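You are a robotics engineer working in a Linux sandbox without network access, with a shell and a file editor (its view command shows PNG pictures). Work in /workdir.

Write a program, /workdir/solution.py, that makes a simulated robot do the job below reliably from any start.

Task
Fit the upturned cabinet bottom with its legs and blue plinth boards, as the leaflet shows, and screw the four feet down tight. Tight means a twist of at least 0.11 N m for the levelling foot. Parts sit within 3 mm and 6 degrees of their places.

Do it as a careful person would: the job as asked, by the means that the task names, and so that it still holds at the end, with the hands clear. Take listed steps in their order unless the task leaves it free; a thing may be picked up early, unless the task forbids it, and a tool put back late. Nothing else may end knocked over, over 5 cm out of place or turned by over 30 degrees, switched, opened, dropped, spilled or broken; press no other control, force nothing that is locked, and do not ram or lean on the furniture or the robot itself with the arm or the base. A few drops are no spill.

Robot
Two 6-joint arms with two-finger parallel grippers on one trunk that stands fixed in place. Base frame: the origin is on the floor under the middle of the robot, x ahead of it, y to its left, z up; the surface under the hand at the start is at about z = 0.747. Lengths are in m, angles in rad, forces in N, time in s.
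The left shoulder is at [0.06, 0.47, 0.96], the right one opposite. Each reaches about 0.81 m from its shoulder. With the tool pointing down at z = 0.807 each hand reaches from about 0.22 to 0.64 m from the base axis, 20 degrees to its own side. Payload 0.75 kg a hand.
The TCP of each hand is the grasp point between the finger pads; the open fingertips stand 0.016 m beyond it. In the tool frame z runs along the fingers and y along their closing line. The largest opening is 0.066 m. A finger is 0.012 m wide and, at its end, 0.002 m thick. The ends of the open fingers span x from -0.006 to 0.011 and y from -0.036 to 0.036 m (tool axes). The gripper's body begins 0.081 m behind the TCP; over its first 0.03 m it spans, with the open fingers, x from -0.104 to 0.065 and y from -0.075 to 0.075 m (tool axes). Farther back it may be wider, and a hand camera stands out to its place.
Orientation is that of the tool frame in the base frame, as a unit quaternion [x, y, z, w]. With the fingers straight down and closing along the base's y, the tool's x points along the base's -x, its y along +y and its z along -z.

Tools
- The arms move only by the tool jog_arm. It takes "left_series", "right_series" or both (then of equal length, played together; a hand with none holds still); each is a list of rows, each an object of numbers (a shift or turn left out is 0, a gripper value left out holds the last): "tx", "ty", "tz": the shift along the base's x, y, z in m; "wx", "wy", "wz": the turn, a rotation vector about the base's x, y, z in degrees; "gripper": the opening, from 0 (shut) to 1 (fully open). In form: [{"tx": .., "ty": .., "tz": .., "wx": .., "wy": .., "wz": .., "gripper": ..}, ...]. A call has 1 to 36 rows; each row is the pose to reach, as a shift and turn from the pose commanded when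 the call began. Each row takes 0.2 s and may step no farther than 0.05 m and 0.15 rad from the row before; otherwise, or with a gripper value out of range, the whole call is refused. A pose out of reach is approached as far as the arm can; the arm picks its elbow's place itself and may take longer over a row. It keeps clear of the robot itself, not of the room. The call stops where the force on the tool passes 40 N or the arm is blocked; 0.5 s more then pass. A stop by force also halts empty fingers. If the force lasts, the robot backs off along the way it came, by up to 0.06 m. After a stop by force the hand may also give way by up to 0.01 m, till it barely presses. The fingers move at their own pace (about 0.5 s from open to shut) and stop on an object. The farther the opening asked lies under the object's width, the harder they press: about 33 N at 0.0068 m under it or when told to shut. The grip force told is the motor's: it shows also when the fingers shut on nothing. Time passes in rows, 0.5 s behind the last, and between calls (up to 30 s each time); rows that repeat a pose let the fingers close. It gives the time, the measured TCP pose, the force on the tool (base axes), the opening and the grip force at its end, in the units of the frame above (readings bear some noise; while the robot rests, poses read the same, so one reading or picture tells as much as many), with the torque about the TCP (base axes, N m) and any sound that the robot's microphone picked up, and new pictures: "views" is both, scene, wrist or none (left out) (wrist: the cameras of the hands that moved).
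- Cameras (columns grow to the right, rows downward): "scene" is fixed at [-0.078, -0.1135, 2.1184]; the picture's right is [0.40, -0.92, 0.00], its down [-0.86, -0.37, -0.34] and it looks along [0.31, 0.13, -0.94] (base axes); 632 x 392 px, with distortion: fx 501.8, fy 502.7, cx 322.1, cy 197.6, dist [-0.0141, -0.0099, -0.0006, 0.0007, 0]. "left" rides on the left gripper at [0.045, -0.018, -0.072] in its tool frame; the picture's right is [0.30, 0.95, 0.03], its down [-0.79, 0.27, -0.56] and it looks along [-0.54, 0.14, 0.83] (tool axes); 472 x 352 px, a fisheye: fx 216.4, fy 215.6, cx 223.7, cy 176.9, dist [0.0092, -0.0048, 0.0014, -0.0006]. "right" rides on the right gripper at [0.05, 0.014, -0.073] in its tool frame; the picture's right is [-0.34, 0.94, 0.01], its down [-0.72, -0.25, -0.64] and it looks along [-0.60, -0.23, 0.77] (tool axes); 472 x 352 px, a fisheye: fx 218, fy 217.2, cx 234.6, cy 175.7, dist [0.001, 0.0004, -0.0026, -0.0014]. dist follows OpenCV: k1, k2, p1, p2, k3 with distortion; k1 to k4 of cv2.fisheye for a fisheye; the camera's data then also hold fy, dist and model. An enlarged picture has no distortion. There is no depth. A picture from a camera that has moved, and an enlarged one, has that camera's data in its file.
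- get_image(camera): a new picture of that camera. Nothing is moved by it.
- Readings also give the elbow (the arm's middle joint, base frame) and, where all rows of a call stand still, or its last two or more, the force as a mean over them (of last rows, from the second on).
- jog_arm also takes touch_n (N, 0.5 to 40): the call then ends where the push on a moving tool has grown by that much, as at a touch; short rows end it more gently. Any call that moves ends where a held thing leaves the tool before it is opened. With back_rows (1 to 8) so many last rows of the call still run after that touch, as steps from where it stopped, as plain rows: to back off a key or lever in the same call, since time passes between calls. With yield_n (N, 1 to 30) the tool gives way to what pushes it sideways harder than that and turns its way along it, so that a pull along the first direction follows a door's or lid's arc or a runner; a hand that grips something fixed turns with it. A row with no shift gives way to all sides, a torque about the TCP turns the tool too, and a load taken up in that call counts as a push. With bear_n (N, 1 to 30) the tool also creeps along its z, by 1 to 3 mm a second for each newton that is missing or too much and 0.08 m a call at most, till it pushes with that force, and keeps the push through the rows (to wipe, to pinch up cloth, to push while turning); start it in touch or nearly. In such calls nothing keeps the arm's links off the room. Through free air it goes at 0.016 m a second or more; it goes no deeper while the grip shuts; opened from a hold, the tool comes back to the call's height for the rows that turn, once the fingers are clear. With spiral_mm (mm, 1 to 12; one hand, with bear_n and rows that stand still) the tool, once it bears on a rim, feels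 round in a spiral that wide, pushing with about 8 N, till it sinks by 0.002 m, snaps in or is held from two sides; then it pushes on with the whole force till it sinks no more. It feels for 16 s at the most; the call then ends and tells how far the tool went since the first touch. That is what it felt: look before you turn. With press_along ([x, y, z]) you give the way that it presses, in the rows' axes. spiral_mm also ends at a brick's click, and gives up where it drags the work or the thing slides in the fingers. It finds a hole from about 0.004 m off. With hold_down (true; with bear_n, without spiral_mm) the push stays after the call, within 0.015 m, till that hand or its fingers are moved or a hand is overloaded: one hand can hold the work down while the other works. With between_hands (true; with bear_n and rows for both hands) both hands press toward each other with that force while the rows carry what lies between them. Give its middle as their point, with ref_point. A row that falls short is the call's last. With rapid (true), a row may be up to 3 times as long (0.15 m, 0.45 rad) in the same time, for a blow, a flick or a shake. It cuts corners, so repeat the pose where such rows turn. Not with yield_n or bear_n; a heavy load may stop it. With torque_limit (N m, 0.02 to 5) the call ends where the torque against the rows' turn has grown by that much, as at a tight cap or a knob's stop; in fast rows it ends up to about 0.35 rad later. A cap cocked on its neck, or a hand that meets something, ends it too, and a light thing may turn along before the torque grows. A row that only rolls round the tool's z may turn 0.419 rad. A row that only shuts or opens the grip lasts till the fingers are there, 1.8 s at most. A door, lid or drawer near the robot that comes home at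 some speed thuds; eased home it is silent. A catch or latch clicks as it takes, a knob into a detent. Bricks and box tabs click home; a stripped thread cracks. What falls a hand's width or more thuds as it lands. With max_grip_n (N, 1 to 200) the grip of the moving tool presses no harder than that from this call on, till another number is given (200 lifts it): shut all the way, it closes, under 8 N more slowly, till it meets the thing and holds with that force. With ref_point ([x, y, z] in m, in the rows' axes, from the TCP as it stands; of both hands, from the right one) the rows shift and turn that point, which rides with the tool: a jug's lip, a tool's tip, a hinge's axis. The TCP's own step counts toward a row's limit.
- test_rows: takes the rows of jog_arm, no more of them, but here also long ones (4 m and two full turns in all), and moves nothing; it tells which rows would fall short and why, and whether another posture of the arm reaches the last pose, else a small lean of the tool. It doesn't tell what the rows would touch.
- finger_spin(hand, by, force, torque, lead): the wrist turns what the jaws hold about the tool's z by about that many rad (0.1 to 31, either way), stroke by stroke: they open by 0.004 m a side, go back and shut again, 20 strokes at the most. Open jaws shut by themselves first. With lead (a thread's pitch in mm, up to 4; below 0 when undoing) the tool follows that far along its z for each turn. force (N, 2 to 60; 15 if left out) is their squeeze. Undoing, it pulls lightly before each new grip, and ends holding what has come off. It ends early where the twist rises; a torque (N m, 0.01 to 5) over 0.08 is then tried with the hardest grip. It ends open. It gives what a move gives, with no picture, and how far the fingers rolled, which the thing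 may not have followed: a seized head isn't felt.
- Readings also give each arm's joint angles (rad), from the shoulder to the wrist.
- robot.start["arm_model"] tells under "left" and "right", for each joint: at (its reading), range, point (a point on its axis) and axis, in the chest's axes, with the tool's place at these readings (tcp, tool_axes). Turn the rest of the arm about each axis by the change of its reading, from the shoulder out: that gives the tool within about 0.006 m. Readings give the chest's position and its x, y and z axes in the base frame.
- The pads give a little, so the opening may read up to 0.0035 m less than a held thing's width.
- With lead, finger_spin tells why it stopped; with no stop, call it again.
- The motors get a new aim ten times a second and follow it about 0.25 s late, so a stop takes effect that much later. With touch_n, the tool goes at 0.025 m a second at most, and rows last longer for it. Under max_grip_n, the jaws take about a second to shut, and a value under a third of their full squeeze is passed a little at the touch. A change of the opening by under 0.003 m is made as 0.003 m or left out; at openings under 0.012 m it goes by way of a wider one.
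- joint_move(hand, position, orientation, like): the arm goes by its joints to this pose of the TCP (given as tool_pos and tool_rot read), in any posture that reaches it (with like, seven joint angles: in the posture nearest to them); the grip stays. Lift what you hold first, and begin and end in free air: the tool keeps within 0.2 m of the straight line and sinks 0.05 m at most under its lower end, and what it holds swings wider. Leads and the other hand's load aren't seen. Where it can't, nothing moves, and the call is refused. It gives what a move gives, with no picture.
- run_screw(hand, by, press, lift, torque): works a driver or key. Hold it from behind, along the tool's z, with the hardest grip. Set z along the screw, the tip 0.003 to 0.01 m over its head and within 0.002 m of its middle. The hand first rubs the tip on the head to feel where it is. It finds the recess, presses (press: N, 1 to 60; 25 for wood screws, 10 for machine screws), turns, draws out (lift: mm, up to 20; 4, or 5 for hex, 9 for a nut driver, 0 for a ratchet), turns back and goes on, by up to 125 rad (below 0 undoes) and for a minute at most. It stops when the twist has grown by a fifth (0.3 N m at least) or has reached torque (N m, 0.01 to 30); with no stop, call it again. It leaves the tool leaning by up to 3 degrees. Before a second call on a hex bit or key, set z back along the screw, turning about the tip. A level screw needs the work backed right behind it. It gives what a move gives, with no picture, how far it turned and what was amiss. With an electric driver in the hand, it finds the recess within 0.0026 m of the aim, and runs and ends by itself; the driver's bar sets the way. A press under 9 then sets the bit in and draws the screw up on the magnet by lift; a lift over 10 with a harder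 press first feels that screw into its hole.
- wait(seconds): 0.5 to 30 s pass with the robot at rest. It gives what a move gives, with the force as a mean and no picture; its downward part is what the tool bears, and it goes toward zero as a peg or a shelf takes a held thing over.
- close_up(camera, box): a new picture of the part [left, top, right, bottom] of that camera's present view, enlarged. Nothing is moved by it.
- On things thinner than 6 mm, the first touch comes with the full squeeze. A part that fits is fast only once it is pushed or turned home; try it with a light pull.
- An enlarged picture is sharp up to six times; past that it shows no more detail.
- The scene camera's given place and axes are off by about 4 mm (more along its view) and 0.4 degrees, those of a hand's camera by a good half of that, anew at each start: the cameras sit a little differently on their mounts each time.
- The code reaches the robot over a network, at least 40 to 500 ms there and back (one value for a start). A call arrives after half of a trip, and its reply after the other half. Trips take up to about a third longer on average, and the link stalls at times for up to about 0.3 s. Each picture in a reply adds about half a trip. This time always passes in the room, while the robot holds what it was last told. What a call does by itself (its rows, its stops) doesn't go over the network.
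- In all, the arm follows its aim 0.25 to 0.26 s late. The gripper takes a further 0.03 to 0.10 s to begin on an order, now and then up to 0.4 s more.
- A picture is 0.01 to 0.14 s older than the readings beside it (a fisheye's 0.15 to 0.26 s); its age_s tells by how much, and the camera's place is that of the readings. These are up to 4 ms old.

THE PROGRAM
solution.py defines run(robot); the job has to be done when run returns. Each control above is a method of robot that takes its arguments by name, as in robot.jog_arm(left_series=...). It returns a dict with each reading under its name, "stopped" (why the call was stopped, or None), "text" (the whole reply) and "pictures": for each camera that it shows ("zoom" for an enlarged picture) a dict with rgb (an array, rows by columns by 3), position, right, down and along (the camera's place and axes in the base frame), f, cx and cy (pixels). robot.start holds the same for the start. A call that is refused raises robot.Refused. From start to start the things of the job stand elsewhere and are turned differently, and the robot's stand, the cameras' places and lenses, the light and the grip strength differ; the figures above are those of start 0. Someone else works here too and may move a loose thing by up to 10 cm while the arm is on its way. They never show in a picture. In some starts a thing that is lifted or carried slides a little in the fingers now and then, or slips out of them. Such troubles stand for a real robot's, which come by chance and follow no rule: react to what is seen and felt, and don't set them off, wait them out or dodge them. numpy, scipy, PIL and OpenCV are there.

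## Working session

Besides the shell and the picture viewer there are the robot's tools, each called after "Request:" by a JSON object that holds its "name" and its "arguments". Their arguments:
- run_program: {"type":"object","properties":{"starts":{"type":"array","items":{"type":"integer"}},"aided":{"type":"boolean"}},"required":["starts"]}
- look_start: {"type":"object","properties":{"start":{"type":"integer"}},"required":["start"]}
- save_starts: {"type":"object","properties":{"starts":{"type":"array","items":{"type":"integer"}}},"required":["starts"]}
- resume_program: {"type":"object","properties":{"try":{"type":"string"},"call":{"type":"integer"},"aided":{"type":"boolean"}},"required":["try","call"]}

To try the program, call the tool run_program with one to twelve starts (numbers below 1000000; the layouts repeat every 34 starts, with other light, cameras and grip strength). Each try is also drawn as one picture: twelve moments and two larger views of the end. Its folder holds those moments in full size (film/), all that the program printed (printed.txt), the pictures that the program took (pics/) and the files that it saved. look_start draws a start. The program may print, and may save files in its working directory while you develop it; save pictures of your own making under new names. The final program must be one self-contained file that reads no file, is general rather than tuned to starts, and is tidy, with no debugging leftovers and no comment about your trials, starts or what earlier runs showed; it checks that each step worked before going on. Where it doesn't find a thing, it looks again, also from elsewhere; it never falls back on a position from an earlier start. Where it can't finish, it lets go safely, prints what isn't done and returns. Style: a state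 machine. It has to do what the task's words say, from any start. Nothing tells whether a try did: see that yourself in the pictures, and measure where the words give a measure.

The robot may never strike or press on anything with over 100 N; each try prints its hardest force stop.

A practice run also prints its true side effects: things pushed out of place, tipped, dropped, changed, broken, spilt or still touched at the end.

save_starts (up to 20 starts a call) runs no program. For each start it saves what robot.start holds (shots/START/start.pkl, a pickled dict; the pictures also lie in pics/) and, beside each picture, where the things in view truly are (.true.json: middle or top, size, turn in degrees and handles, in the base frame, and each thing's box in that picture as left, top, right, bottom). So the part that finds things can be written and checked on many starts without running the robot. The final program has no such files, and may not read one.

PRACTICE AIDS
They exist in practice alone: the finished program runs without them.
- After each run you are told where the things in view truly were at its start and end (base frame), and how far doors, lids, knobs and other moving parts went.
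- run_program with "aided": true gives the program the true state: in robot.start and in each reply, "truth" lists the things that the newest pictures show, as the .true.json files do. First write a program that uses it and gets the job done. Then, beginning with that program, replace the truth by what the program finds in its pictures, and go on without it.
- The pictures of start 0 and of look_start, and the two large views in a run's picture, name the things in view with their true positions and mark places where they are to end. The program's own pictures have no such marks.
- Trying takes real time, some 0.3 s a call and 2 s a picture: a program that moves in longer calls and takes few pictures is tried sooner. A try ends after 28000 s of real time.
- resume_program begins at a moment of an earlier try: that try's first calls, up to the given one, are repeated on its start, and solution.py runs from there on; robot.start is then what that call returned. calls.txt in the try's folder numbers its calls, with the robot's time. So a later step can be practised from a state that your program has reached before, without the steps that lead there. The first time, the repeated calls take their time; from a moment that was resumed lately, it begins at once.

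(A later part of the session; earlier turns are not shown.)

```bash
cd /workdir && cat src/a_geom.py src/c_vision.py
```

```text
import functools
import itertools

import cv2
import numpy as np
from scipy.optimize import least_squares
from scipy.spatial.transform import Rotation

MM = 1e-3
DEG = np.pi / 180
X, Y, Z = np.eye(3)


# ---------------------------------------------------------------- geometry

def rot(vector):
    return Rotation.from_rotvec(vector).as_matrix()


def rotvec(matrix):
    return Rotation.from_matrix(matrix).as_rotvec()


def norm(v):
    return np.sqrt(np.einsum('...i,...i', v, v))


def unit(v):
    return v / (norm(v)[..., None] + 1e-12)


def pose(R=np.eye(3), t=(0, 0, 0)):
    """Rigid transform(s) as 4 x 4 matrices."""
    R, t = np.asarray(R, float), np.asarray(t, float)
    T = np.zeros(np.broadcast_shapes(R.shape[:-2], t.shape[:-1]) + (4, 4))
    T[..., :3, :3], T[..., :3, 3], T[..., 3, 3] = R, t, 1
    return T


def shift(t):
    return pose(t=t)


def turn(vector):
    return pose(rot(vector))


def inv(T):
    R = np.swapaxes(T[..., :3, :3], -1, -2)
    return pose(R, -(R @ T[..., :3, 3:])[..., 0])


def apply(T, points):
    return points @ np.swapaxes(T[..., :3, :3], -1, -2) + T[..., None, :3, 3]


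def at(T, point):
    return T[..., :3, :3] @ np.asarray(point, float) + T[..., :3, 3]


def nudge(T, step, pivot=None):
    """T shifted by step[:3] and turned by step[3:] about the pivot (world axes)."""
    step = np.asarray(step, float)
    pivot = T[..., :3, 3] if pivot is None else pivot
    Q = rot(step[..., 3:])
    arm = (Q @ (T[..., :3, 3] - pivot)[..., None])[..., 0]
    return pose(Q @ T[..., :3, :3], pivot + arm + step[..., :3])


def gap(A, B, pivot=None):
    """The step for which nudge(A, step, pivot) is B."""
    pivot = A[..., :3, 3] if pivot is None else pivot
    D = B @ inv(A)
    moved = (D[..., :3, :3] @ pivot[..., None])[..., 0] + D[..., :3, 3]
    return np.concatenate([moved - pivot, rotvec(D[..., :3, :3])], -1)


def covariance(shifts, turns, axes=np.eye(3)):
    """Of a step with these standard deviations along and about the given axes."""
    root = np.kron(np.eye(2), axes) * np.r_[np.broadcast_to(shifts, 3), np.broadcast_to(turns, 3)]
    return root @ root.T


def skew(v):
    return np.cross(np.eye(3), v)


def angle_between(a, b):
    return np.arccos(np.clip((unit(a) * unit(b)).sum(-1), -1, 1))


def align(a, b):
    """The smallest rotation vector that turns direction a into b."""
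    return unit(np.cross(a, b)) * angle_between(a, b)


def heading(v):
    return np.arctan2(v[..., 1], v[..., 0])


def wrap(angle, period=2 * np.pi):
    return (angle + period / 2) % period - period / 2


def all_ways(count):
    """Directions spread evenly over the sphere."""
    i = np.arange(count) + 0.5
    z, a = 1 - 2 * i / count, i * np.pi * (3 - 5 ** 0.5)
    return np.c_[np.sqrt(1 - z * z) * np.cos(a), np.sqrt(1 - z * z) * np.sin(a), z]


class Solids:
    """Boxes and upright cylinders, each given by a pose and half sizes."""

    def __init__(self, T=(), half=(), is_round=()):
        self.T = np.reshape(np.asarray(T, float), (-1, 4, 4))
        self.half = np.reshape(np.asarray(half, float), (-1, 3))
        self.is_round = np.asarray(is_round, bool)

    @staticmethod
    def box(low, high, is_round=False):
        low, high = np.asarray(low, float), np.asarray(high, float)
        return Solids(shift((low + high) / 2), abs(high - low) / 2, [is_round])

    def __add__(self, other):
        return Solids(np.r_[self.T, other.T], np.r_[self.half, other.half],
                      np.r_[self.is_round, other.is_round])

    def __len__(self):
        return len(self.half)

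    def moved(self, T):
        return Solids(T @ self.T, self.half, self.is_round)

    def scaled(self, k):
        return Solids(pose(self.T[:, :3, :3], self.T[:, :3, 3] * k), self.half * k, self.is_round)

    def near(self, point, radius):
        keep = self.distances(np.reshape(point, (1, 3)))[:, 0] < radius
        return Solids(self.T[keep], self.half[keep], self.is_round[keep])

    def distances(self, points):
        """Signed distance of every point from every solid."""
        p = apply(inv(self.T), points)
        d = abs(p) - self.half[:, None]
        r = self.is_round
        d[r, :, 0] = np.hypot(p[r, :, 0], p[r, :, 1]) - self.half[r, :1]
        d[r, :, 1] = -1
        return norm(np.maximum(d, 0)) + np.minimum(d.max(-1), 0)

    def distance(self, points):
        if not len(self):
            return np.ones(points.shape[:-1])
        return self.distances(points.reshape(-1, 3)).min(0).reshape(points.shape[:-1])

    def hide(self, eye, points):
        """Which of the points lie behind a solid, as seen from the eye."""
        if not len(self):
            return np.zeros(len(points), bool)
        back = inv(self.T)
        e = apply(back, eye[None])
        d = apply(back, points) - e
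        d[abs(d) < 1e-9] = 1e-9
        h = self.half[:, None]
        a, b = (-h - e) / d, (h - e) / d
        enter, leave = np.minimum(a, b), np.maximum(a, b)
        r = self.is_round
        if r.any():
            dd = (d[r, :, :2] ** 2).sum(-1)
            mid = -(d[r, :, :2] * e[r, :, :2]).sum(-1) / dd
            disc = mid ** 2 - ((e[r, :, :2] ** 2).sum(-1) - h[r, :, 0] ** 2) / dd
            root = np.where(disc > 0, np.sqrt(abs(disc)), -1)
            enter[r, :, :2], leave[r, :, :2] = (mid - root)[..., None], (mid + root)[..., None]
        enter, leave = enter.max(-1), leave.min(-1)
        return ((enter < leave) & (leave > 0) & (enter < 1)).any(0)


# ---------------------------------------------------------------- pictures and model fitting

class View:
    """A picture with its camera. T is the camera's pose; blind masks what is of no use."""

    def __init__(self, picture):
        self.rgb = picture['rgb']
        u, _, vt = np.linalg.svd(np.array([picture['right'], picture['down'], picture['along']], float).T)
        self.T = pose(u @ vt, picture['position'])
        self.focal = np.array([picture['f'], picture.get('fy', picture['f'])], float)
        self.centre = np.array([picture['cx'], picture['cy']], float)
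        self.fisheye = picture.get('model') == 'fisheye'
        self.dist = picture.get('dist')
        self.size = np.array(self.rgb.shape[1::-1])
        self.tone = cv2.GaussianBlur(self.rgb.astype(np.float32), (0, 0), 0.7)
        self.blind = np.zeros(self.rgb.shape[:2], bool)
        self.riders = Solids()

    @property
    def eye(self):
        return self.T[:3, 3]

    @property
    def fingers(self):
        return self.riders.moved(self.T)

    def shade(self, riders):
        """Notes the solids that ride with the camera, and the rim of a fisheye's picture."""
        self.riders = riders
        if self.fisheye:
            v, u = np.indices(self.blind.shape)
            self.blind = np.hypot(u - self.size[0] / 2, v - self.size[1] / 2) > 222

    def hidden_by(self, solids):
        """The mask of the pixels that these solids cover."""
        uv = np.stack(np.indices(self.size[::-1] // 4)[::-1], -1) * 4 + 1.5
        mask = solids.hide(self.eye, self.eye + self.rays(uv.reshape(-1, 2))).reshape(uv.shape[:2])
        return cv2.resize(mask.astype(np.float32), tuple(self.size)) > 0.25

    def _distort(self, xy):
        if self.dist is None:
            return xy
        r2 = (xy ** 2).sum(-1, keepdims=True)
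        if self.fisheye:
            return xy * np.polyval(np.r_[self.dist[::-1], 1], r2)
        k1, k2, p1, p2, k3 = self.dist
        r2 = np.minimum(r2, 1.5)
        swapped = xy[..., ::-1]
        return (xy * np.polyval([k3, k2, k1, 1], r2) + 2 * xy * swapped * [p1, p2]
                + (r2 + 2 * xy ** 2) * [p2, p1])

    def project(self, points):
        p = (points - self.eye) @ self.T[:3, :3]
        if self.fisheye:
            r = norm(p[..., :2]) + 1e-12
            xy = p[..., :2] * (np.minimum(np.arctan2(r, p[..., 2]), 1.7) / r)[..., None]
        else:
            xy = p[..., :2] / np.maximum(p[..., 2:], 1e-4)
        return self.centre + self.focal * self._distort(xy)

    def rays(self, uv):
        seen = (np.asarray(uv, float) - self.centre) / self.focal
        xy = seen
        for _ in range(6):
            xy = xy + seen - self._distort(xy)
        r = norm(xy)[..., None] + 1e-12
        d = (xy * np.sin(r) / r, np.cos(r)) if self.fisheye else (xy, np.ones_like(r))
        return unit(np.concatenate(d, -1)) @ self.T[:3, :3].T

    def on_level(self, uv, z):
        d = self.rays(uv)
        return self.eye + d * ((z - self.eye[2]) / np.minimum(d[..., 2], -1e-3))[..., None]

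    def pixel_size(self, point):
        return norm(point - self.eye) / self.focal[0]

    def usable(self, uv, margin=2):
        inside = ((uv >= margin) & (uv <= self.size - 1 - margin)).all(-1)
        ij = np.clip(np.rint(uv), 0, self.size - 1).astype(int)
        return inside & ~self.blind[ij[..., 1], ij[..., 0]]

    def cells(self, uv):
        """Rows and columns in a map of the picture that has a border of one cell."""
        ij = (np.clip(np.rint(uv), -1, self.size) + 1).astype(int)
        return ij[..., 1], ij[..., 0]

    def sample(self, image, uv):
        grid = uv.reshape(len(uv), -1, 2).astype(np.float32)
        found = cv2.remap(image, grid, None, cv2.INTER_LINEAR, borderMode=cv2.BORDER_REPLICATE)
        return found.reshape(uv.shape[:-1] + image.shape[2:])


def seen_edges(shape, T, eye, others=Solids()):
    """Indices of the edge points that face the eye and that nothing hides."""
    e = shape.edges
    sight = unit(at(inv(T), eye) - e[:, :3])
    a, b = (sight * e[:, 6:9]).sum(1), (sight * e[:, 9:12]).sum(1)
    across = abs((sight * e[:, 3:6]).sum(1)) < 0.97
    index = np.flatnonzero(across & np.where(e[:, 12] > 0, a * b < 0, np.maximum(a, b) > 0.05))
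    lifted = apply(T, e[index, :3] + 0.3 * MM * (e[index, 6:9] + e[index, 9:12]))
    return index[~(shape.solids.moved(T) + others).hide(eye, lifted)]


def seen_faces(shape, T, eye, others=Solids()):
    f = shape.faces
    index = np.flatnonzero((unit(at(inv(T), eye) - f[:, :3]) * f[:, 3:6]).sum(1) > 0.2)
    lifted = apply(T, f[index, :3] + 0.3 * MM * f[index, 3:6])
    return index[~(shape.solids.moved(T) + others).hide(eye, lifted)]


def edge_lines(view, edges, T):
    """World points, pixels and unit tangents in the picture of edge rows."""
    points = apply(T, edges[..., :3])
    uv = view.project(points)
    ahead = view.project(points + 1e-4 * edges[..., 3:6] @ np.swapaxes(T[..., :3, :3], -1, -2))
    return points, uv, unit(ahead - uv)


def nearest_edges(view, uv, tangent, reach):
    """How far along its normal each point has an edge of the picture, and how clear that is."""
    normal = tangent[:, ::-1] * [-1, 1]
    count = int(np.ceil(reach)) + 2
    steps = np.arange(-count, count + 1)
    grid = (uv[:, None, None] + normal[:, None, None] * steps[:, None, None]
            + tangent[:, None, None] * np.array([-3, -1.5, 0, 1.5, 3])[:, None])
    tones = view.sample(view.tone, grid)
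    across = norm((tones[:, 2:] - tones[:, :-2]).mean(2))
    along = norm(tones[:, 1:-1, 3] - tones[:, 1:-1, 1]) * 2 / 3
    contrast = (np.maximum(across - along, 0) / (tones[:, 1:-1].mean((2, 3)) + 20))[:, 1:-1]
    clear = contrast ** 2 / (contrast ** 2 + 0.06 ** 2)
    left, mid, right = across[:, :-2], across[:, 1:-1], across[:, 2:]
    offset = steps[2:-2] + np.clip((right - left) / (2 * np.maximum(2 * mid - left - right, 1e-6)), -0.5, 0.5)
    clear = clear * (mid >= left) * (mid > right)
    best = (clear * (1 + contrast) * np.exp(-(offset / reach) ** 2)).argmax(1)[:, None]
    return normal, np.take_along_axis(offset, best, 1)[:, 0], np.take_along_axis(clear, best, 1)[:, 0]


class Fit:
    """A fitted pose with the share of its edges that the pictures bear out."""

    def __init__(self, T, score=0.0, count=0, information=np.zeros((6, 6))):
        self.T, self.score, self.count, self.information = T, score, count, information

    def noise(self):
        return np.linalg.inv(self.information + 100 * np.eye(6)) / 2 + covariance(0.1 * MM, 3e-4)


def refine(shape, T, views, spread, others=Solids(), reaches=(6, 4, 3, 2, 1.5, 1.5), prior=None):
    """Gauss-Newton fit of a shape's edges; spread is the prior pose's covariance about its middle."""
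    prior = T if prior is None else prior
    stiffness = np.linalg.inv(spread)
    middle = shape.middle
    score, count, H = 0.0, 0, stiffness
    for step, reach in enumerate(reaches):
        if step % 3 == 0:
            seen = [shape.edges[seen_edges(shape, T, v.eye, others + v.fingers)] for v in views]
        pivot = at(T, middle)
        rows = []
        for view, edges in zip(views, seen):
            points, uv, tangent = edge_lines(view, edges, T)
            ok = view.usable(uv)
            if ok.sum() < 3:
                continue
            points, uv = points[ok], uv[ok]
            normal, offset, clear = nearest_edges(view, uv, tangent[ok], reach)
            slope = ((view.project(points[:, None] + 1e-5 * np.eye(3)) - uv[:, None]) * normal[:, None]).sum(2) / 1e-5
            rows.append(np.c_[slope, np.cross(points - pivot, slope), offset, clear])
        if not rows:
            return Fit(T)
        rows = np.vstack(rows)
        J, offset, clear = rows[:, :6], rows[:, 6], rows[:, 7]
        pull = stiffness @ gap(T, prior, pivot)
        delta = np.zeros(6)
        for width in (reach / 2, reach / 3, reach / 3):
            weight = clear / (1 + ((offset - J @ delta) / width) ** 2) ** 2 / (1 + width ** 2) / 4
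            H = J.T @ (J * weight[:, None]) + stiffness
            delta = np.linalg.solve(H, J.T @ (weight * offset) + pull)
        T = nudge(T, delta, pivot)
        score, count = np.mean(clear * np.exp(-0.5 * (offset - J @ delta) ** 2)), len(rows)
    return Fit(T, score, count, H - stiffness)


def edge_maps(view, tolerance):
    """For eight directions: how clear an edge running that way is near each pixel."""
    cache = view.__dict__.setdefault('maps', {})
    if tolerance not in cache:
        gx, gy = (cv2.Sobel(np.log(view.tone + 20), cv2.CV_32F, i, 1 - i, scale=0.25) for i in (1, 0))
        xx, xy, yy = (cv2.GaussianBlur((a * b).sum(2), (0, 0), 1.0) for a, b in ((gx, gx), (gx, gy), (gy, gy)))
        power = np.hypot(xx - yy, 2 * xy)
        direction = np.arctan2(2 * xy, xx - yy) / 2 + np.pi / 2
        clear = power / (power + 0.07 ** 2)
        kernel = cv2.getStructuringElement(cv2.MORPH_ELLIPSE, (2 * tolerance + 1,) * 2)
        maps = []
        for i in range(8):
            fit = (clear * np.exp(-(wrap(direction - i * np.pi / 8, np.pi) / 0.35) ** 2)).astype(np.float32)
            fit = cv2.GaussianBlur(cv2.dilate(fit, kernel), (0, 0), 0.3 + tolerance / 2)
            maps.append(np.where(view.blind, np.float32(0.25), fit))
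        cache[tolerance] = np.pad(np.stack(maps, -1), ((1, 1), (1, 1), (0, 0)), constant_values=0.25)
    return cache[tolerance]


def edge_votes(view, edges, poses, tolerance):
    """For each pose: the response of the edge maps under each edge point, and its cell."""
    _, uv, tangent = edge_lines(view, edges, poses)
    cells = view.cells(uv)
    return edge_maps(view, tolerance)[cells + (np.rint(heading(tangent) * 8 / np.pi).astype(int) % 8,)], cells


def thin(rows, count, exactly=False):
    return rows[np.linspace(0, len(rows) - 1, count if exactly else min(count, len(rows))).astype(int)]


def search(shape, T, views, spread, others=Solids(), tries=4000, keep=6):
    """The best fit of a shape among poses scattered round T."""
    rng = np.random.default_rng(0)
    root = np.linalg.cholesky(spread)
    pivot = at(T, shape.middle)
    seen = [thin(shape.edges[seen_edges(shape, T, v.eye, others + v.fingers)], 90) for v in views]
    used = [(v, e) for v, e in zip(views, seen) if len(e) > 3]
    if not used:
        return Fit(T)
    steps = rng.normal(size=(tries, 6))
    for tolerance, scatter in ((5, 0.25), (3, 0.1), (2, 0)):
        poses = nudge(T, steps @ root.T, pivot)
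        votes = np.concatenate([sum(edge_votes(v, e, poses[i:i + 4000], tolerance)[0].sum(1) for v, e in used)
                                for i in range(0, len(poses), 4000)]) / sum(len(e) for _, e in used)
        order = np.argsort(0.004 * (steps ** 2).sum(1) - votes)
        if scatter:
            steps = np.repeat(steps[order[:60]], 25, 0)
            steps = steps + scatter * rng.normal(size=steps.shape)
    marks = thin(shape.edges[:, :3], 12)
    starts, shown = [T], []
    for candidate in poses[order[:400]]:
        uv = views[0].project(apply(candidate, marks))
        if len(starts) <= keep and all(norm(uv - other).mean() > 3 for other in shown):
            starts.append(candidate)
            shown.append(uv)
    fits = [refine(shape, start, views, spread, others, prior=T) for start in starts]
    return max(fits, key=lambda f: f.score - 0.004 * norm(np.linalg.solve(root, gap(T, f.T, pivot))) ** 2)
```

```bash
cd /workdir && diff tmp/src_019/e_arm.py src/e_arm.py; diff tmp/src_019/i_job.py src/i_job.py | head -330
```

```text
8a9,22
> # The ends of a finger's straight edges in millimetres, in the tool's frame with y counted from the pad.
> FINGER_EDGES = np.array([[(-1.53, 0, 15.01), (-27.18, 7.01, -56.71)], [(-1.5, 0, 15.62), (8.0, 0, 15.74)],
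>                          [(8.55, 1.75, 15.41), (17.24, 20.81, -28.21)], [(1.08, 2.12, -5.17), (-17.66, 7.17, -57.69)],
>                          [(2.76, 2.22, -5.39), (10.69, 6.05, -44.87)], [(-16.0, 7.07, -56.01), (3.0, 7.21, -56.02)]])
> 
> 
> def finger_wires(width):
>     rows = []
>     for side in (-1, 1):
>         for a, b in (FINGER_EDGES * MM + width / 2 * Y) * [1, side, 1]:
>             points = a + np.outer(spaced(0.08, 0.92, min(0.14, 2.5 * MM / norm(b - a))), b - a)
>             rows.append(rows_of(points, unit(b - a), -side * Y, -side * Y, 0))
>     return Shape(edges=np.vstack(rows), faces=rows_of([(0.05, 0, -0.07)], Z, ANY))
> 
12,13c26,27
<     s = (16 * MM - z) / (76 * MM)
<     return -(2 + 11 * s) * MM, (11 + 19 * s) * MM, (2.5 + 27 * s) * MM
---
>     d = 16 * MM - z
>     return -2 * MM - 0.35 * d, 9.5 * MM + 0.23 * d, min(2.2 * MM + 0.43 * d, 30 * MM)
22c36
<             solids += Solids.box((x0, side * (width / 2 + (16 * MM - z1) / 12), z0),
---
>             solids += Solids.box((x0, side * (width / 2 + (16 * MM - z1) / 11), z0),
36c50
<         self.play, self.load, self.held = np.zeros(6), 0.0, None
---
>         self.play, self.held = np.zeros(6), None
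38c52,53
<         self.calibration = Calibration(self.chain, inv(self.reading) @ View(start['pictures'][side]).T)
---
>         self.told_mount = inv(self.reading) @ View(start['pictures'][side]).T
>         self.calibration = Calibration(self.chain, self.told_mount)
40c55
<         self.command = self._command(self.chain.angles(self.reading), self.play)
---
>         self._anchor()
66a82,86
>     def _anchor(self):
>         """Takes the place where the arm has come to rest as the one that it was sent to."""
>         self.aim, self.load = self.chain.angles(self.reading), 0.0
>         self.command = self._command(self.aim, self.play)
> 
78c98,99
<                 arm.command, arm.load = arm._command(arm.chain.angles(arm.reading), arm.play / 2), 0.0
---
>                 arm.play = arm.play / 2
>                 arm._anchor()
84c105
<         for change in np.diff(np.r_[[self.chain.angles(self.reading)], joints], axis=0):
---
>         for change in np.diff(np.r_[[self.aim], joints], axis=0):
95c116
<         self.play = plays[-1]
---
>         self.play, self.aim = plays[-1], self.chain.angles(self.reading) if free else joints[-1]
133,136c154,155
<     def poise(self, T, way=-Z, point=(0, 0, 0), within=1.2 * MM, tries=3):
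<         """Comes to a pose with every joint already turning as it will along the way beyond.
< 
<         Tells how far this point of the tool then lies beside its line."""
---
>     def poise(self, T, way=-Z, point=(0, 0, 0), tries=3):
>         """Comes to a pose with every joint already turning as it will along the way beyond."""
143c162
<                 return np.inf
---
>                 break
145,146c164
<             beside = norm(np.cross(error[:3], way))
<             if beside < within and abs(error[:3] @ way) < 2.5 * within and norm(error[3:]) < 0.7 * DEG:
---
>             if norm(np.cross(error[:3], way)) < 1.8 * MM and abs(error[:3] @ way) < 2.5 * MM and norm(error[3:]) < 0.7 * DEG:
148c166
<         return beside
---
>         self._anchor()
150,151c168,175
<     def push(self, T, point, force, beyond=4 * MM, step=5 * MM, way=-Z):
<         """Goes along the way toward a pose, pressing harder where it is held up, up to this force.
---
>     def trim(self, T, way=-Z, point=(0, 0, 0), within=0.3 * MM, tries=3):
>         """Brings a point of the tool onto its line by the wrist alone, whose joints have little friction."""
>         for _ in range(tries):
>             error = gap(self.T, T, at(self.T, point))
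>             if not within < np.hypot(norm(np.cross(error[:3], way)), 0.06 * error[3:] @ way) < 6 * MM:
>                 break
>             self.follow(np.array([self.aim + self.chain.wrist_step(self.reading, point, error, way)]), free=False)
>         self._anchor()
153,157c177,178
<         Each joint is led by what the force bends it, so that nothing is shoved sideways.
<         Tells how far the point of the tool stays short."""
<         levers = self.chain.levers(T, point) @ way
<         bend = levers * self.chain.SOFTNESS
<         stiffness = 1 / (levers @ bend)
---
>     def push(self, distance, point, force, step):
>         """Goes so far down, pressing harder where it is held up, up to this force.
159,160c180,184
<         def short():
<             return (at(T, point) - at(self.T, point)) @ way
---
>         Each joint is led by what the force bends it, so that nothing is shoved sideways."""
>         T = shift(-distance * Z) @ self.T
>         levers = self.chain.levers(T, point) @ -Z
>         bend, steering = levers * self.chain.SOFTNESS, np.zeros(6)
>         stiffness = 1 / (levers @ bend)
162,164c186,187
<             before = short()
<             stride = min(step, (force - self.load) / stiffness + MM, before + beyond + MM)
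<             if self.load >= force or before < -beyond:
---
>             left = (at(self.T, point) - at(T, point))[2]
>             if self.load >= force or left < 0.5 * MM:
166c189,191
<             q = self.joints(shift((stride / 2 - before) * way) @ T) + bend * (self.load + stiffness * stride / 2)
---
>             stride, held_up = min(step, (force - self.load) / stiffness + MM, left + MM), min(self.load / 4, 0.6)
>             q = self.joints(shift((left - (1 - held_up) * stride) * Z) @ T)
>             q = q + steering + bend * (self.load + stiffness * held_up * stride)
169,170c194,197
<             self.load = max(0.0, self.load + stiffness * (stride - before + short()))
<         return short()
---
>             error = gap(self.T, T, at(self.T, point))
>             self.load = max(0.0, self.load + stiffness * (stride - left - error[2]))
>             if self.load < 2:
>                 steering += 0.5 * self.chain.wrist_step(self.reading, point, error, Z)
179,181c206,207
<         self.play, self.load = np.zeros(6), 0.0
<         step = gap(self.command, self._command(self.chain.angles(self.reading), self.play))
<         self.jog(np.outer([0.33, 0.67, 1], step))
---
>         self.play, self.load, self.aim = np.zeros(6), 0.0, self.chain.angles(self.reading)
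>         self.jog(np.outer([0.33, 0.67, 1], gap(self.command, self._command(self.aim, self.play))))
197c223
<         view.reading = self.reading = view.T @ inv(self.calibration.mount)
---
>         view.reading = self.reading = view.T @ inv(self.told_mount)
204a231,239
> 
>     def gauge(self):
>         """Measures by the fingers how the camera truly sits on the hand; tells whether it saw them."""
>         view = self.look()
>         view.T, view.riders = self.told_mount, Solids()
>         fit = search(finger_wires(self.width), pose(), [view], covariance(2.7 * MM, 0.005), tries=8000)
>         if fit.score > 0.72:
>             self.calibration.remount(inv(fit.T) @ self.told_mount)
>         return fit.score > 0.72
12c12,16
< TIME_LIMIT = 4500
---
> TWIST = 0.17
> TIME_LIMIT = 6000
> 
> # The pushes in newtons with which a part is tried in its place, and then sent home.
> PUSHES = dict(socket=(8, 22, 30), leg=(8, 22, 30), long=(5, 9, 15, 24), short=(3.5, 4.5, 8, 14), foot=(4,))
49,52c53,63
<     def hover(self, goal, height, lead=(0, 0, 0), tries=3):
<         """Holds the carried part over a goal, with its leading point right above its place."""
<         arm = self.arm
<         return arm.poise(arm.tool_for(shift(height * Z) @ goal), point=at(inv(arm.T) @ arm.carried, lead), tries=tries)
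---
>     def hover(self, goal, height):
>         """Holds the carried part over a goal."""
>         self.arm.poise(self.arm.tool_for(shift(height * Z) @ goal), point=self.tip)
> 
>     def line_up(self, goal):
>         self.arm.trim(self.arm.tool_for(goal), point=self.tip)
> 
>     def press(self, goal, force, step, stop=-4 * MM):
>         """Pushes the carried part down to so far over a goal; tells how high it ends."""
>         self.arm.push(self.offset(goal)[2] - stop, self.tip, force, step)
>         return self.offset(goal)[2]
54,56c65,79
<     def press(self, goal, force, step, lead=(0, 0, 0)):
<         arm = self.arm
<         return arm.push(arm.tool_for(goal), at(inv(arm.T) @ arm.carried, lead), force, step=step)
---
>     def offset(self, goal):
>         return gap(goal, self.arm.carried, at(goal, self.leads.mean(0)))
> 
>     @property
>     def leads(self):
>         return self.slot.leads * self.kit.k * MM
> 
>     @property
>     def depth(self):
>         return self.slot.depth * self.kit.k * MM
> 
>     @property
>     def tip(self):
>         """The carried part's leading point in the tool's frame."""
>         return at(inv(self.arm.T) @ self.arm.carried, self.leads.mean(0))
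124c147
<         """The fit of the present part where it lies."""
---
>         """The fit of the present part where it lies. A socket looks much the same after a quarter turn."""
126,127c149,153
<         starts = [part.T] + [part.T @ turn(np.pi / 2 * Z)] * (part.kind == 'socket')
<         return max((search(self.shape, T, views, spread, others) for T in starts), key=lambda fit: fit.score)
---
>         fit = search(self.shape, part.T, views, spread, others)
>         if part.kind == 'socket':
>             turned = search(self.shape, part.T @ turn(np.pi / 2 * Z), views, spread, others)
>             return turned if turned.score > fit.score + 0.06 else fit
>         return fit
129,130c155,156
<     def check_hand(self, goal):
<         """Sees how the part sits in the hand, and the hand over the work; tells whether the part is seen."""
---
>     def check_hand(self):
>         """Sees how the part sits in the hand, and the hand over the work; gives the closer view."""
133,134c159,160
<         close = arm.zoom(np.r_[apply(goal, self.shape.corners), apply(arm.carried, self.shape.corners)], 40)
<         spread = covariance([4 * MM, 1.5 * MM, 5 * MM], [0.025, 0.07, 0.03], arm.T[:3, :3])
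---
>         close = arm.zoom(np.r_[apply(self.move.goal, self.shape.corners), apply(arm.carried, self.shape.corners)], 40)
>         spread = covariance([4 * MM, 1.0 * MM, 5 * MM], [0.02, 0.07, 0.02], arm.T[:3, :3])
141c167,183
<         return fit.score > 0.45
---
>         return close
> 
>     def sight_opening(self, view):
>         """The goal, moved as far as the parts that it goes into sit off their places."""
>         kit, goal = self.kit, self.move.goal
>         points = apply(shift(self.depth * Z) @ goal, self.leads)
>         shifts = np.zeros_like(points)
>         for i, mate in enumerate(map(kit.mate, points)):
>             if mate:
>                 home = kit.homes(mate)[0]
>                 others = kit.work(mate).solids.moved(kit.P) + self.shape.solids.moved(self.arm.carried)
>                 play = covariance([0.7 * MM, 0.7 * MM, 0.2 * MM], [0.005, 0.005, 0.01])
>                 fit = refine(kit.shapes[mate.kind], home, [view], play, others, (4, 3, 2, 1.5))
>                 shifts[i] = (at(fit.T @ inv(home), points[i]) - points[i]) * [1, 1, 0] * (fit.score > 0.5)
>         arms = points - points.mean(0)
>         yaw = np.cross(arms, shifts).sum(0) / ((arms ** 2).sum() + 1e-9)
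>         return nudge(goal, np.r_[shifts.mean(0), yaw], points.mean(0))
164c206,209
<         return costs if self.slot.kind != 'foot' else np.mean([np.roll(costs, i, 0) for i in range(7)], 0)
---
>         if self.slot.kind != 'foot':
>             return costs
>         lengths = run_lengths(np.isfinite(costs))
>         return costs + np.where(lengths > 2, 6 / np.maximum(lengths, 1), np.inf)
173c218,222
<         start = cost_table(arms, grasps, part.T[None], terrain, grasps.opening)[0]
---
>         if kit.started(self.slot, part):
>             goals = goals[[norm(gap(goals, part.T)[:, 3:]).argmin()]]
>             if part.kind == 'foot':
>                 return plan_stroke(arms, grasps, part.T, goals[0], terrain)
>         start = cost_table(arms, grasps, part.T[None], terrain, grasps.opening)[0] - (part is self.part)
184a234,244
>     def gauge(self):
>         """Measures how each camera sits on its hand, if need be against other backgrounds."""
>         for arm in self.arms.values():
>             arm.grip(FULL_OPEN)
>             for yaw in (0.6, -0.6, 1.2, 0):
>                 if arm.gauge():
>                     break
>                 self.use(arm)
>                 self.travel(arm.vantage(np.array([0.4, arm.chain.shoulder[1] / 3, 0.775]), 0.36, yaw))
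>         return self.seek_panel
> 
228a289
>         """Plans the next move for the first open slot. Parts that lie on the panel come first."""
230,231c291,292
<         self.slot = next((slot for slot in kit.slots if not slot.done), None)
<         if self.slot is None or self.arm.clock > TIME_LIMIT:
---
>         slot = self.slot = next((slot for slot in kit.slots if not slot.done), None)
>         if slot is None or self.arm.clock > TIME_LIMIT or slot.moves > 70:
233,240c294,303
<         parts = [part for part in kit.loose if part.kind == self.slot.kind]
<         moves = [self.plan(part, False) for part in parts]
<         if all(move.cost > 5 for move in moves):
<             moves = [self.plan(part, True) for part in parts]
<         if not any(np.isfinite(move.cost) for move in moves):
<             return self.survey if self.surveys < 6 else self.finish
<         self.move, self.part = min(zip(moves, parts), key=lambda pair: pair[0].cost)
<         return self.approach
---
>         slot.moves += 1
>         parts = [part for part in kit.loose if part.kind == slot.kind]
>         for group in ([part for part in parts if kit.started(slot, part)], list(filter(kit.on_panel, parts)), parts):
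>             moves = [self.plan(part, False) for part in group]
>             if all(move.cost > 5 for move in moves):
>                 moves = [self.plan(part, True) for part in group]
>             if any(np.isfinite(move.cost) for move in moves):
>                 self.move, self.part = min(zip(moves, group), key=lambda pair: pair[0].cost)
>                 return self.approach
>         return self.survey if self.surveys < 6 else self.finish
261c324
<             arm.poise(shift(-0.8 * HOVER * way) @ part.T @ self.move.grasp, way, within=1.5 * MM)
---
>             arm.poise(shift(-0.8 * HOVER * way) @ part.T @ self.move.grasp, way)
266,268c329,333
<         arm, T = self.arm, self.part.T @ self.move.grasp
<         reply = arm.line(T, 0.008, free=False)
<         if not reply['stopped'] and gap(arm.T, T)[:3] @ way_in(T) < 6 * MM:
---
>         arm, part, T = self.arm, self.part, self.part.T @ self.move.grasp
>         way = way_in(T)
>         arm.trim(T, way, within=0.8 * MM, tries=1)
>         reply = arm.line(pose(arm.T[:3, :3], T[:3, 3]), 0.008, free=False)
>         if not reply['stopped'] and gap(arm.T, T)[:3] @ way < 6 * MM:
271c336,340
<                 arm.held = inv(arm.camera) @ self.part.T
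---
>                 meant = inv(self.move.grasp)
>                 across_pads = gap(meant, inv(arm.T) @ part.T, np.zeros(3)) * [1, 0, 1, 0, 1, 0]
>                 arm.held = inv(arm.calibration.bracket()) @ nudge(meant, across_pads, np.zeros(3))
>                 if self.move.final and self.kit.started(self.slot, part):
>                     return self.screw if part.kind == 'foot' else self.seat
280,282c349,352
<         height = 0.02 + move.final * self.slot.depth * self.kit.k * MM
<         if self.withdraw():
<             self.travel(arm.tool_for(shift(height * Z) @ move.goal))
---
>         above = shift((0.02 + move.final * self.depth) * Z) @ move.goal
>         arrived = self.withdraw() and self.travel(arm.tool_for(above))
>         if not arrived and self.holding:
>             self.travel(arm.tool_for(above))
285,286c355,364
<         self.check_hand(move.goal)
<         return self.insert if move.final else self.set_down
---
>         self.check_hand()
>         return self.enter if move.final else self.set_down
> 
>     def stow(self):
>         """Picks a free place for the part in the hand."""
>         arm, terrain = self.arm, self.kit.terrain(self.part)
>         stops, tolls = self.stops(self.part, terrain)
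>         costs = pose_costs(arm, arm.tool_for(stops), terrain, self.grasps.opening) + tolls
>         self.move = Move(costs.min(), arm, self.move.grasp, stops[costs.argmin()], False)
>         return self.carry
289c367
<         self.hover(self.move.goal, 6 * MM, tries=2)
---
>         self.hover(self.move.goal, 6 * MM)
291,292c369
<         self.arm.relax()
<         return self.release
---
>         return self.release if self.holding else self.lose(self.arm.T[:3, 3])
294,310c371,397
<     def insert(self):
<         arm, slot, goal = self.arm, self.slot, self.move.goal
<         depth, lead = slot.depth * self.kit.k * MM, slot.lead * self.kit.k * MM
<         self.hover(goal, depth + 9 * MM, lead, tries=1)
<         for attempt in range(7):
<             self.check_hand(goal)
<             aim = shift((attempt > 1) * 1.2 * MM * rot(2.4 * attempt * Z) @ X) @ goal
<             self.hover(aim, depth + 4.5 * MM, lead)
<             if not self.holding:
<                 return self.lose(arm.T[:3, 3])
<             if slot.kind == 'foot':
<                 return self.start_thread
<             short = self.press(aim, 8 + attempt, 4 * MM, lead)
<             if short < depth - 3 * MM:
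<                 short = self.press(aim, 22, 7 * MM, lead)
<             arm.relax()
<             if short < 3 * MM:
---
>     def enter(self):
>         """Lines the part up with its opening, and feels whether it goes in."""
>         slot, depth = self.slot, self.depth
>         attempt = slot.tries % 9
>         slot.tries += 1
>         if attempt == 8:
>             return self.stow
>         self.hover(self.move.goal, depth + 6 * MM)
>         aim = shift((attempt > 1) * MM * rot(2.4 * slot.tries * Z) @ X) @ self.sight_opening(self.check_hand())
>         if not self.holding:
>             return self.lose(self.arm.T[:3, 3])
>         if norm(self.offset(aim)[:2]) > 2.5 * MM or norm(self.offset(aim)[3:5]) > DEG:
>             self.hover(aim, depth + 6 * MM)
>         self.line_up(aim)
>         self.press(aim, 2, 3 * MM, depth + 2.5 * MM)
>         self.line_up(aim)
>         height = self.press(aim, PUSHES[slot.kind][0] * (1 + attempt / 8), 3 * MM, depth - 7 * MM)
>         if height > depth - 2.5 * MM:
>             return self.back_out
>         self.part.T = shift(height * Z) @ aim
>         return self.screw if slot.kind == 'foot' else self.seat
> 
>     def seat(self):
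>         """Pushes the part home, and harder only while it is seen to go straight."""
>         goal = self.move.goal
>         for force in PUSHES[self.slot.kind][1:]:
>             if self.press(goal, force, 5 * MM) < 2 * MM:
312,313c399,405
<             arm.line(shift((depth + 8 * MM - short) * Z) @ arm.T, 0.005)
<         return self.finish
---
>             self.check_hand()
>             error = gap(goal, self.arm.carried, apply(goal, self.leads)[0]), gap(goal, self.arm.carried, apply(goal, self.leads)[-1])
>             if self.offset(goal)[2] < 2 * MM:
>                 return self.release
>             if max(norm(e[:2]) for e in error) > 1.5 * MM:
>                 break
>         return self.back_out
315,316c407,423
<     def start_thread(self):
<         return self.finish
---
>     def back_out(self):
>         arm = self.arm
>         arm.relax()
>         arm.line(shift((self.depth + 8 * MM - self.offset(self.move.goal)[2]) * Z) @ arm.T, 0.005)
>         return self.enter if self.holding else self.lose(arm.T[:3, 3])
> 
>     def screw(self):
>         """Turns the foot as far as the arm can, or until it takes the full twist."""
>         arm, slot, T = self.arm, self.slot, self.part.T
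>         first = arm.carried
>         tools = sweep(arm.tool_for(pose(rot(heading(first[:3, 0]) * Z), T[:3, 3])), T[:3, 3], FULL_TURN)
>         tools = shift(np.outer(FULL_TURN / (2 * np.pi), -THREAD_PITCH * Z)) @ tools
>         count = max(6, 3 + stroke_lengths(arm, tools, self.kit.terrain(self.part), self.grasps.width + 9 * MM)[3])
>         reply = arm.wind(tools[1:count], self.tip, PUSHES['foot'][0], torque_limit=TWIST)
>         turned = wrap(heading(first[:3, 0]) - heading(arm.carried[:3, 0]) - 170 * DEG) + 170 * DEG
>         slot.twists = bool(reply['stopped']) * (1 + slot.twists * (turned < 35 * DEG))
>         return self.release
319a427
>         arm.relax()
323c431
<         return self.verify if self.move.final else self.choose
---
>         return self.verify if self.move.final and (self.part.kind != 'foot' or self.slot.twists > 1) else self.choose
333c441
<         if norm(misfit[:3]) < 2.5 * MM and norm(misfit[3:]) < 4 * DEG:
---
>         if norm(misfit[:3]) < 2.5 * MM and norm(misfit[3:5 if part.kind == 'foot' else 6]) < 4 * DEG:
346c454
<     state = Job(robot).seek_panel
---
>     state = Job(robot).gauge
```

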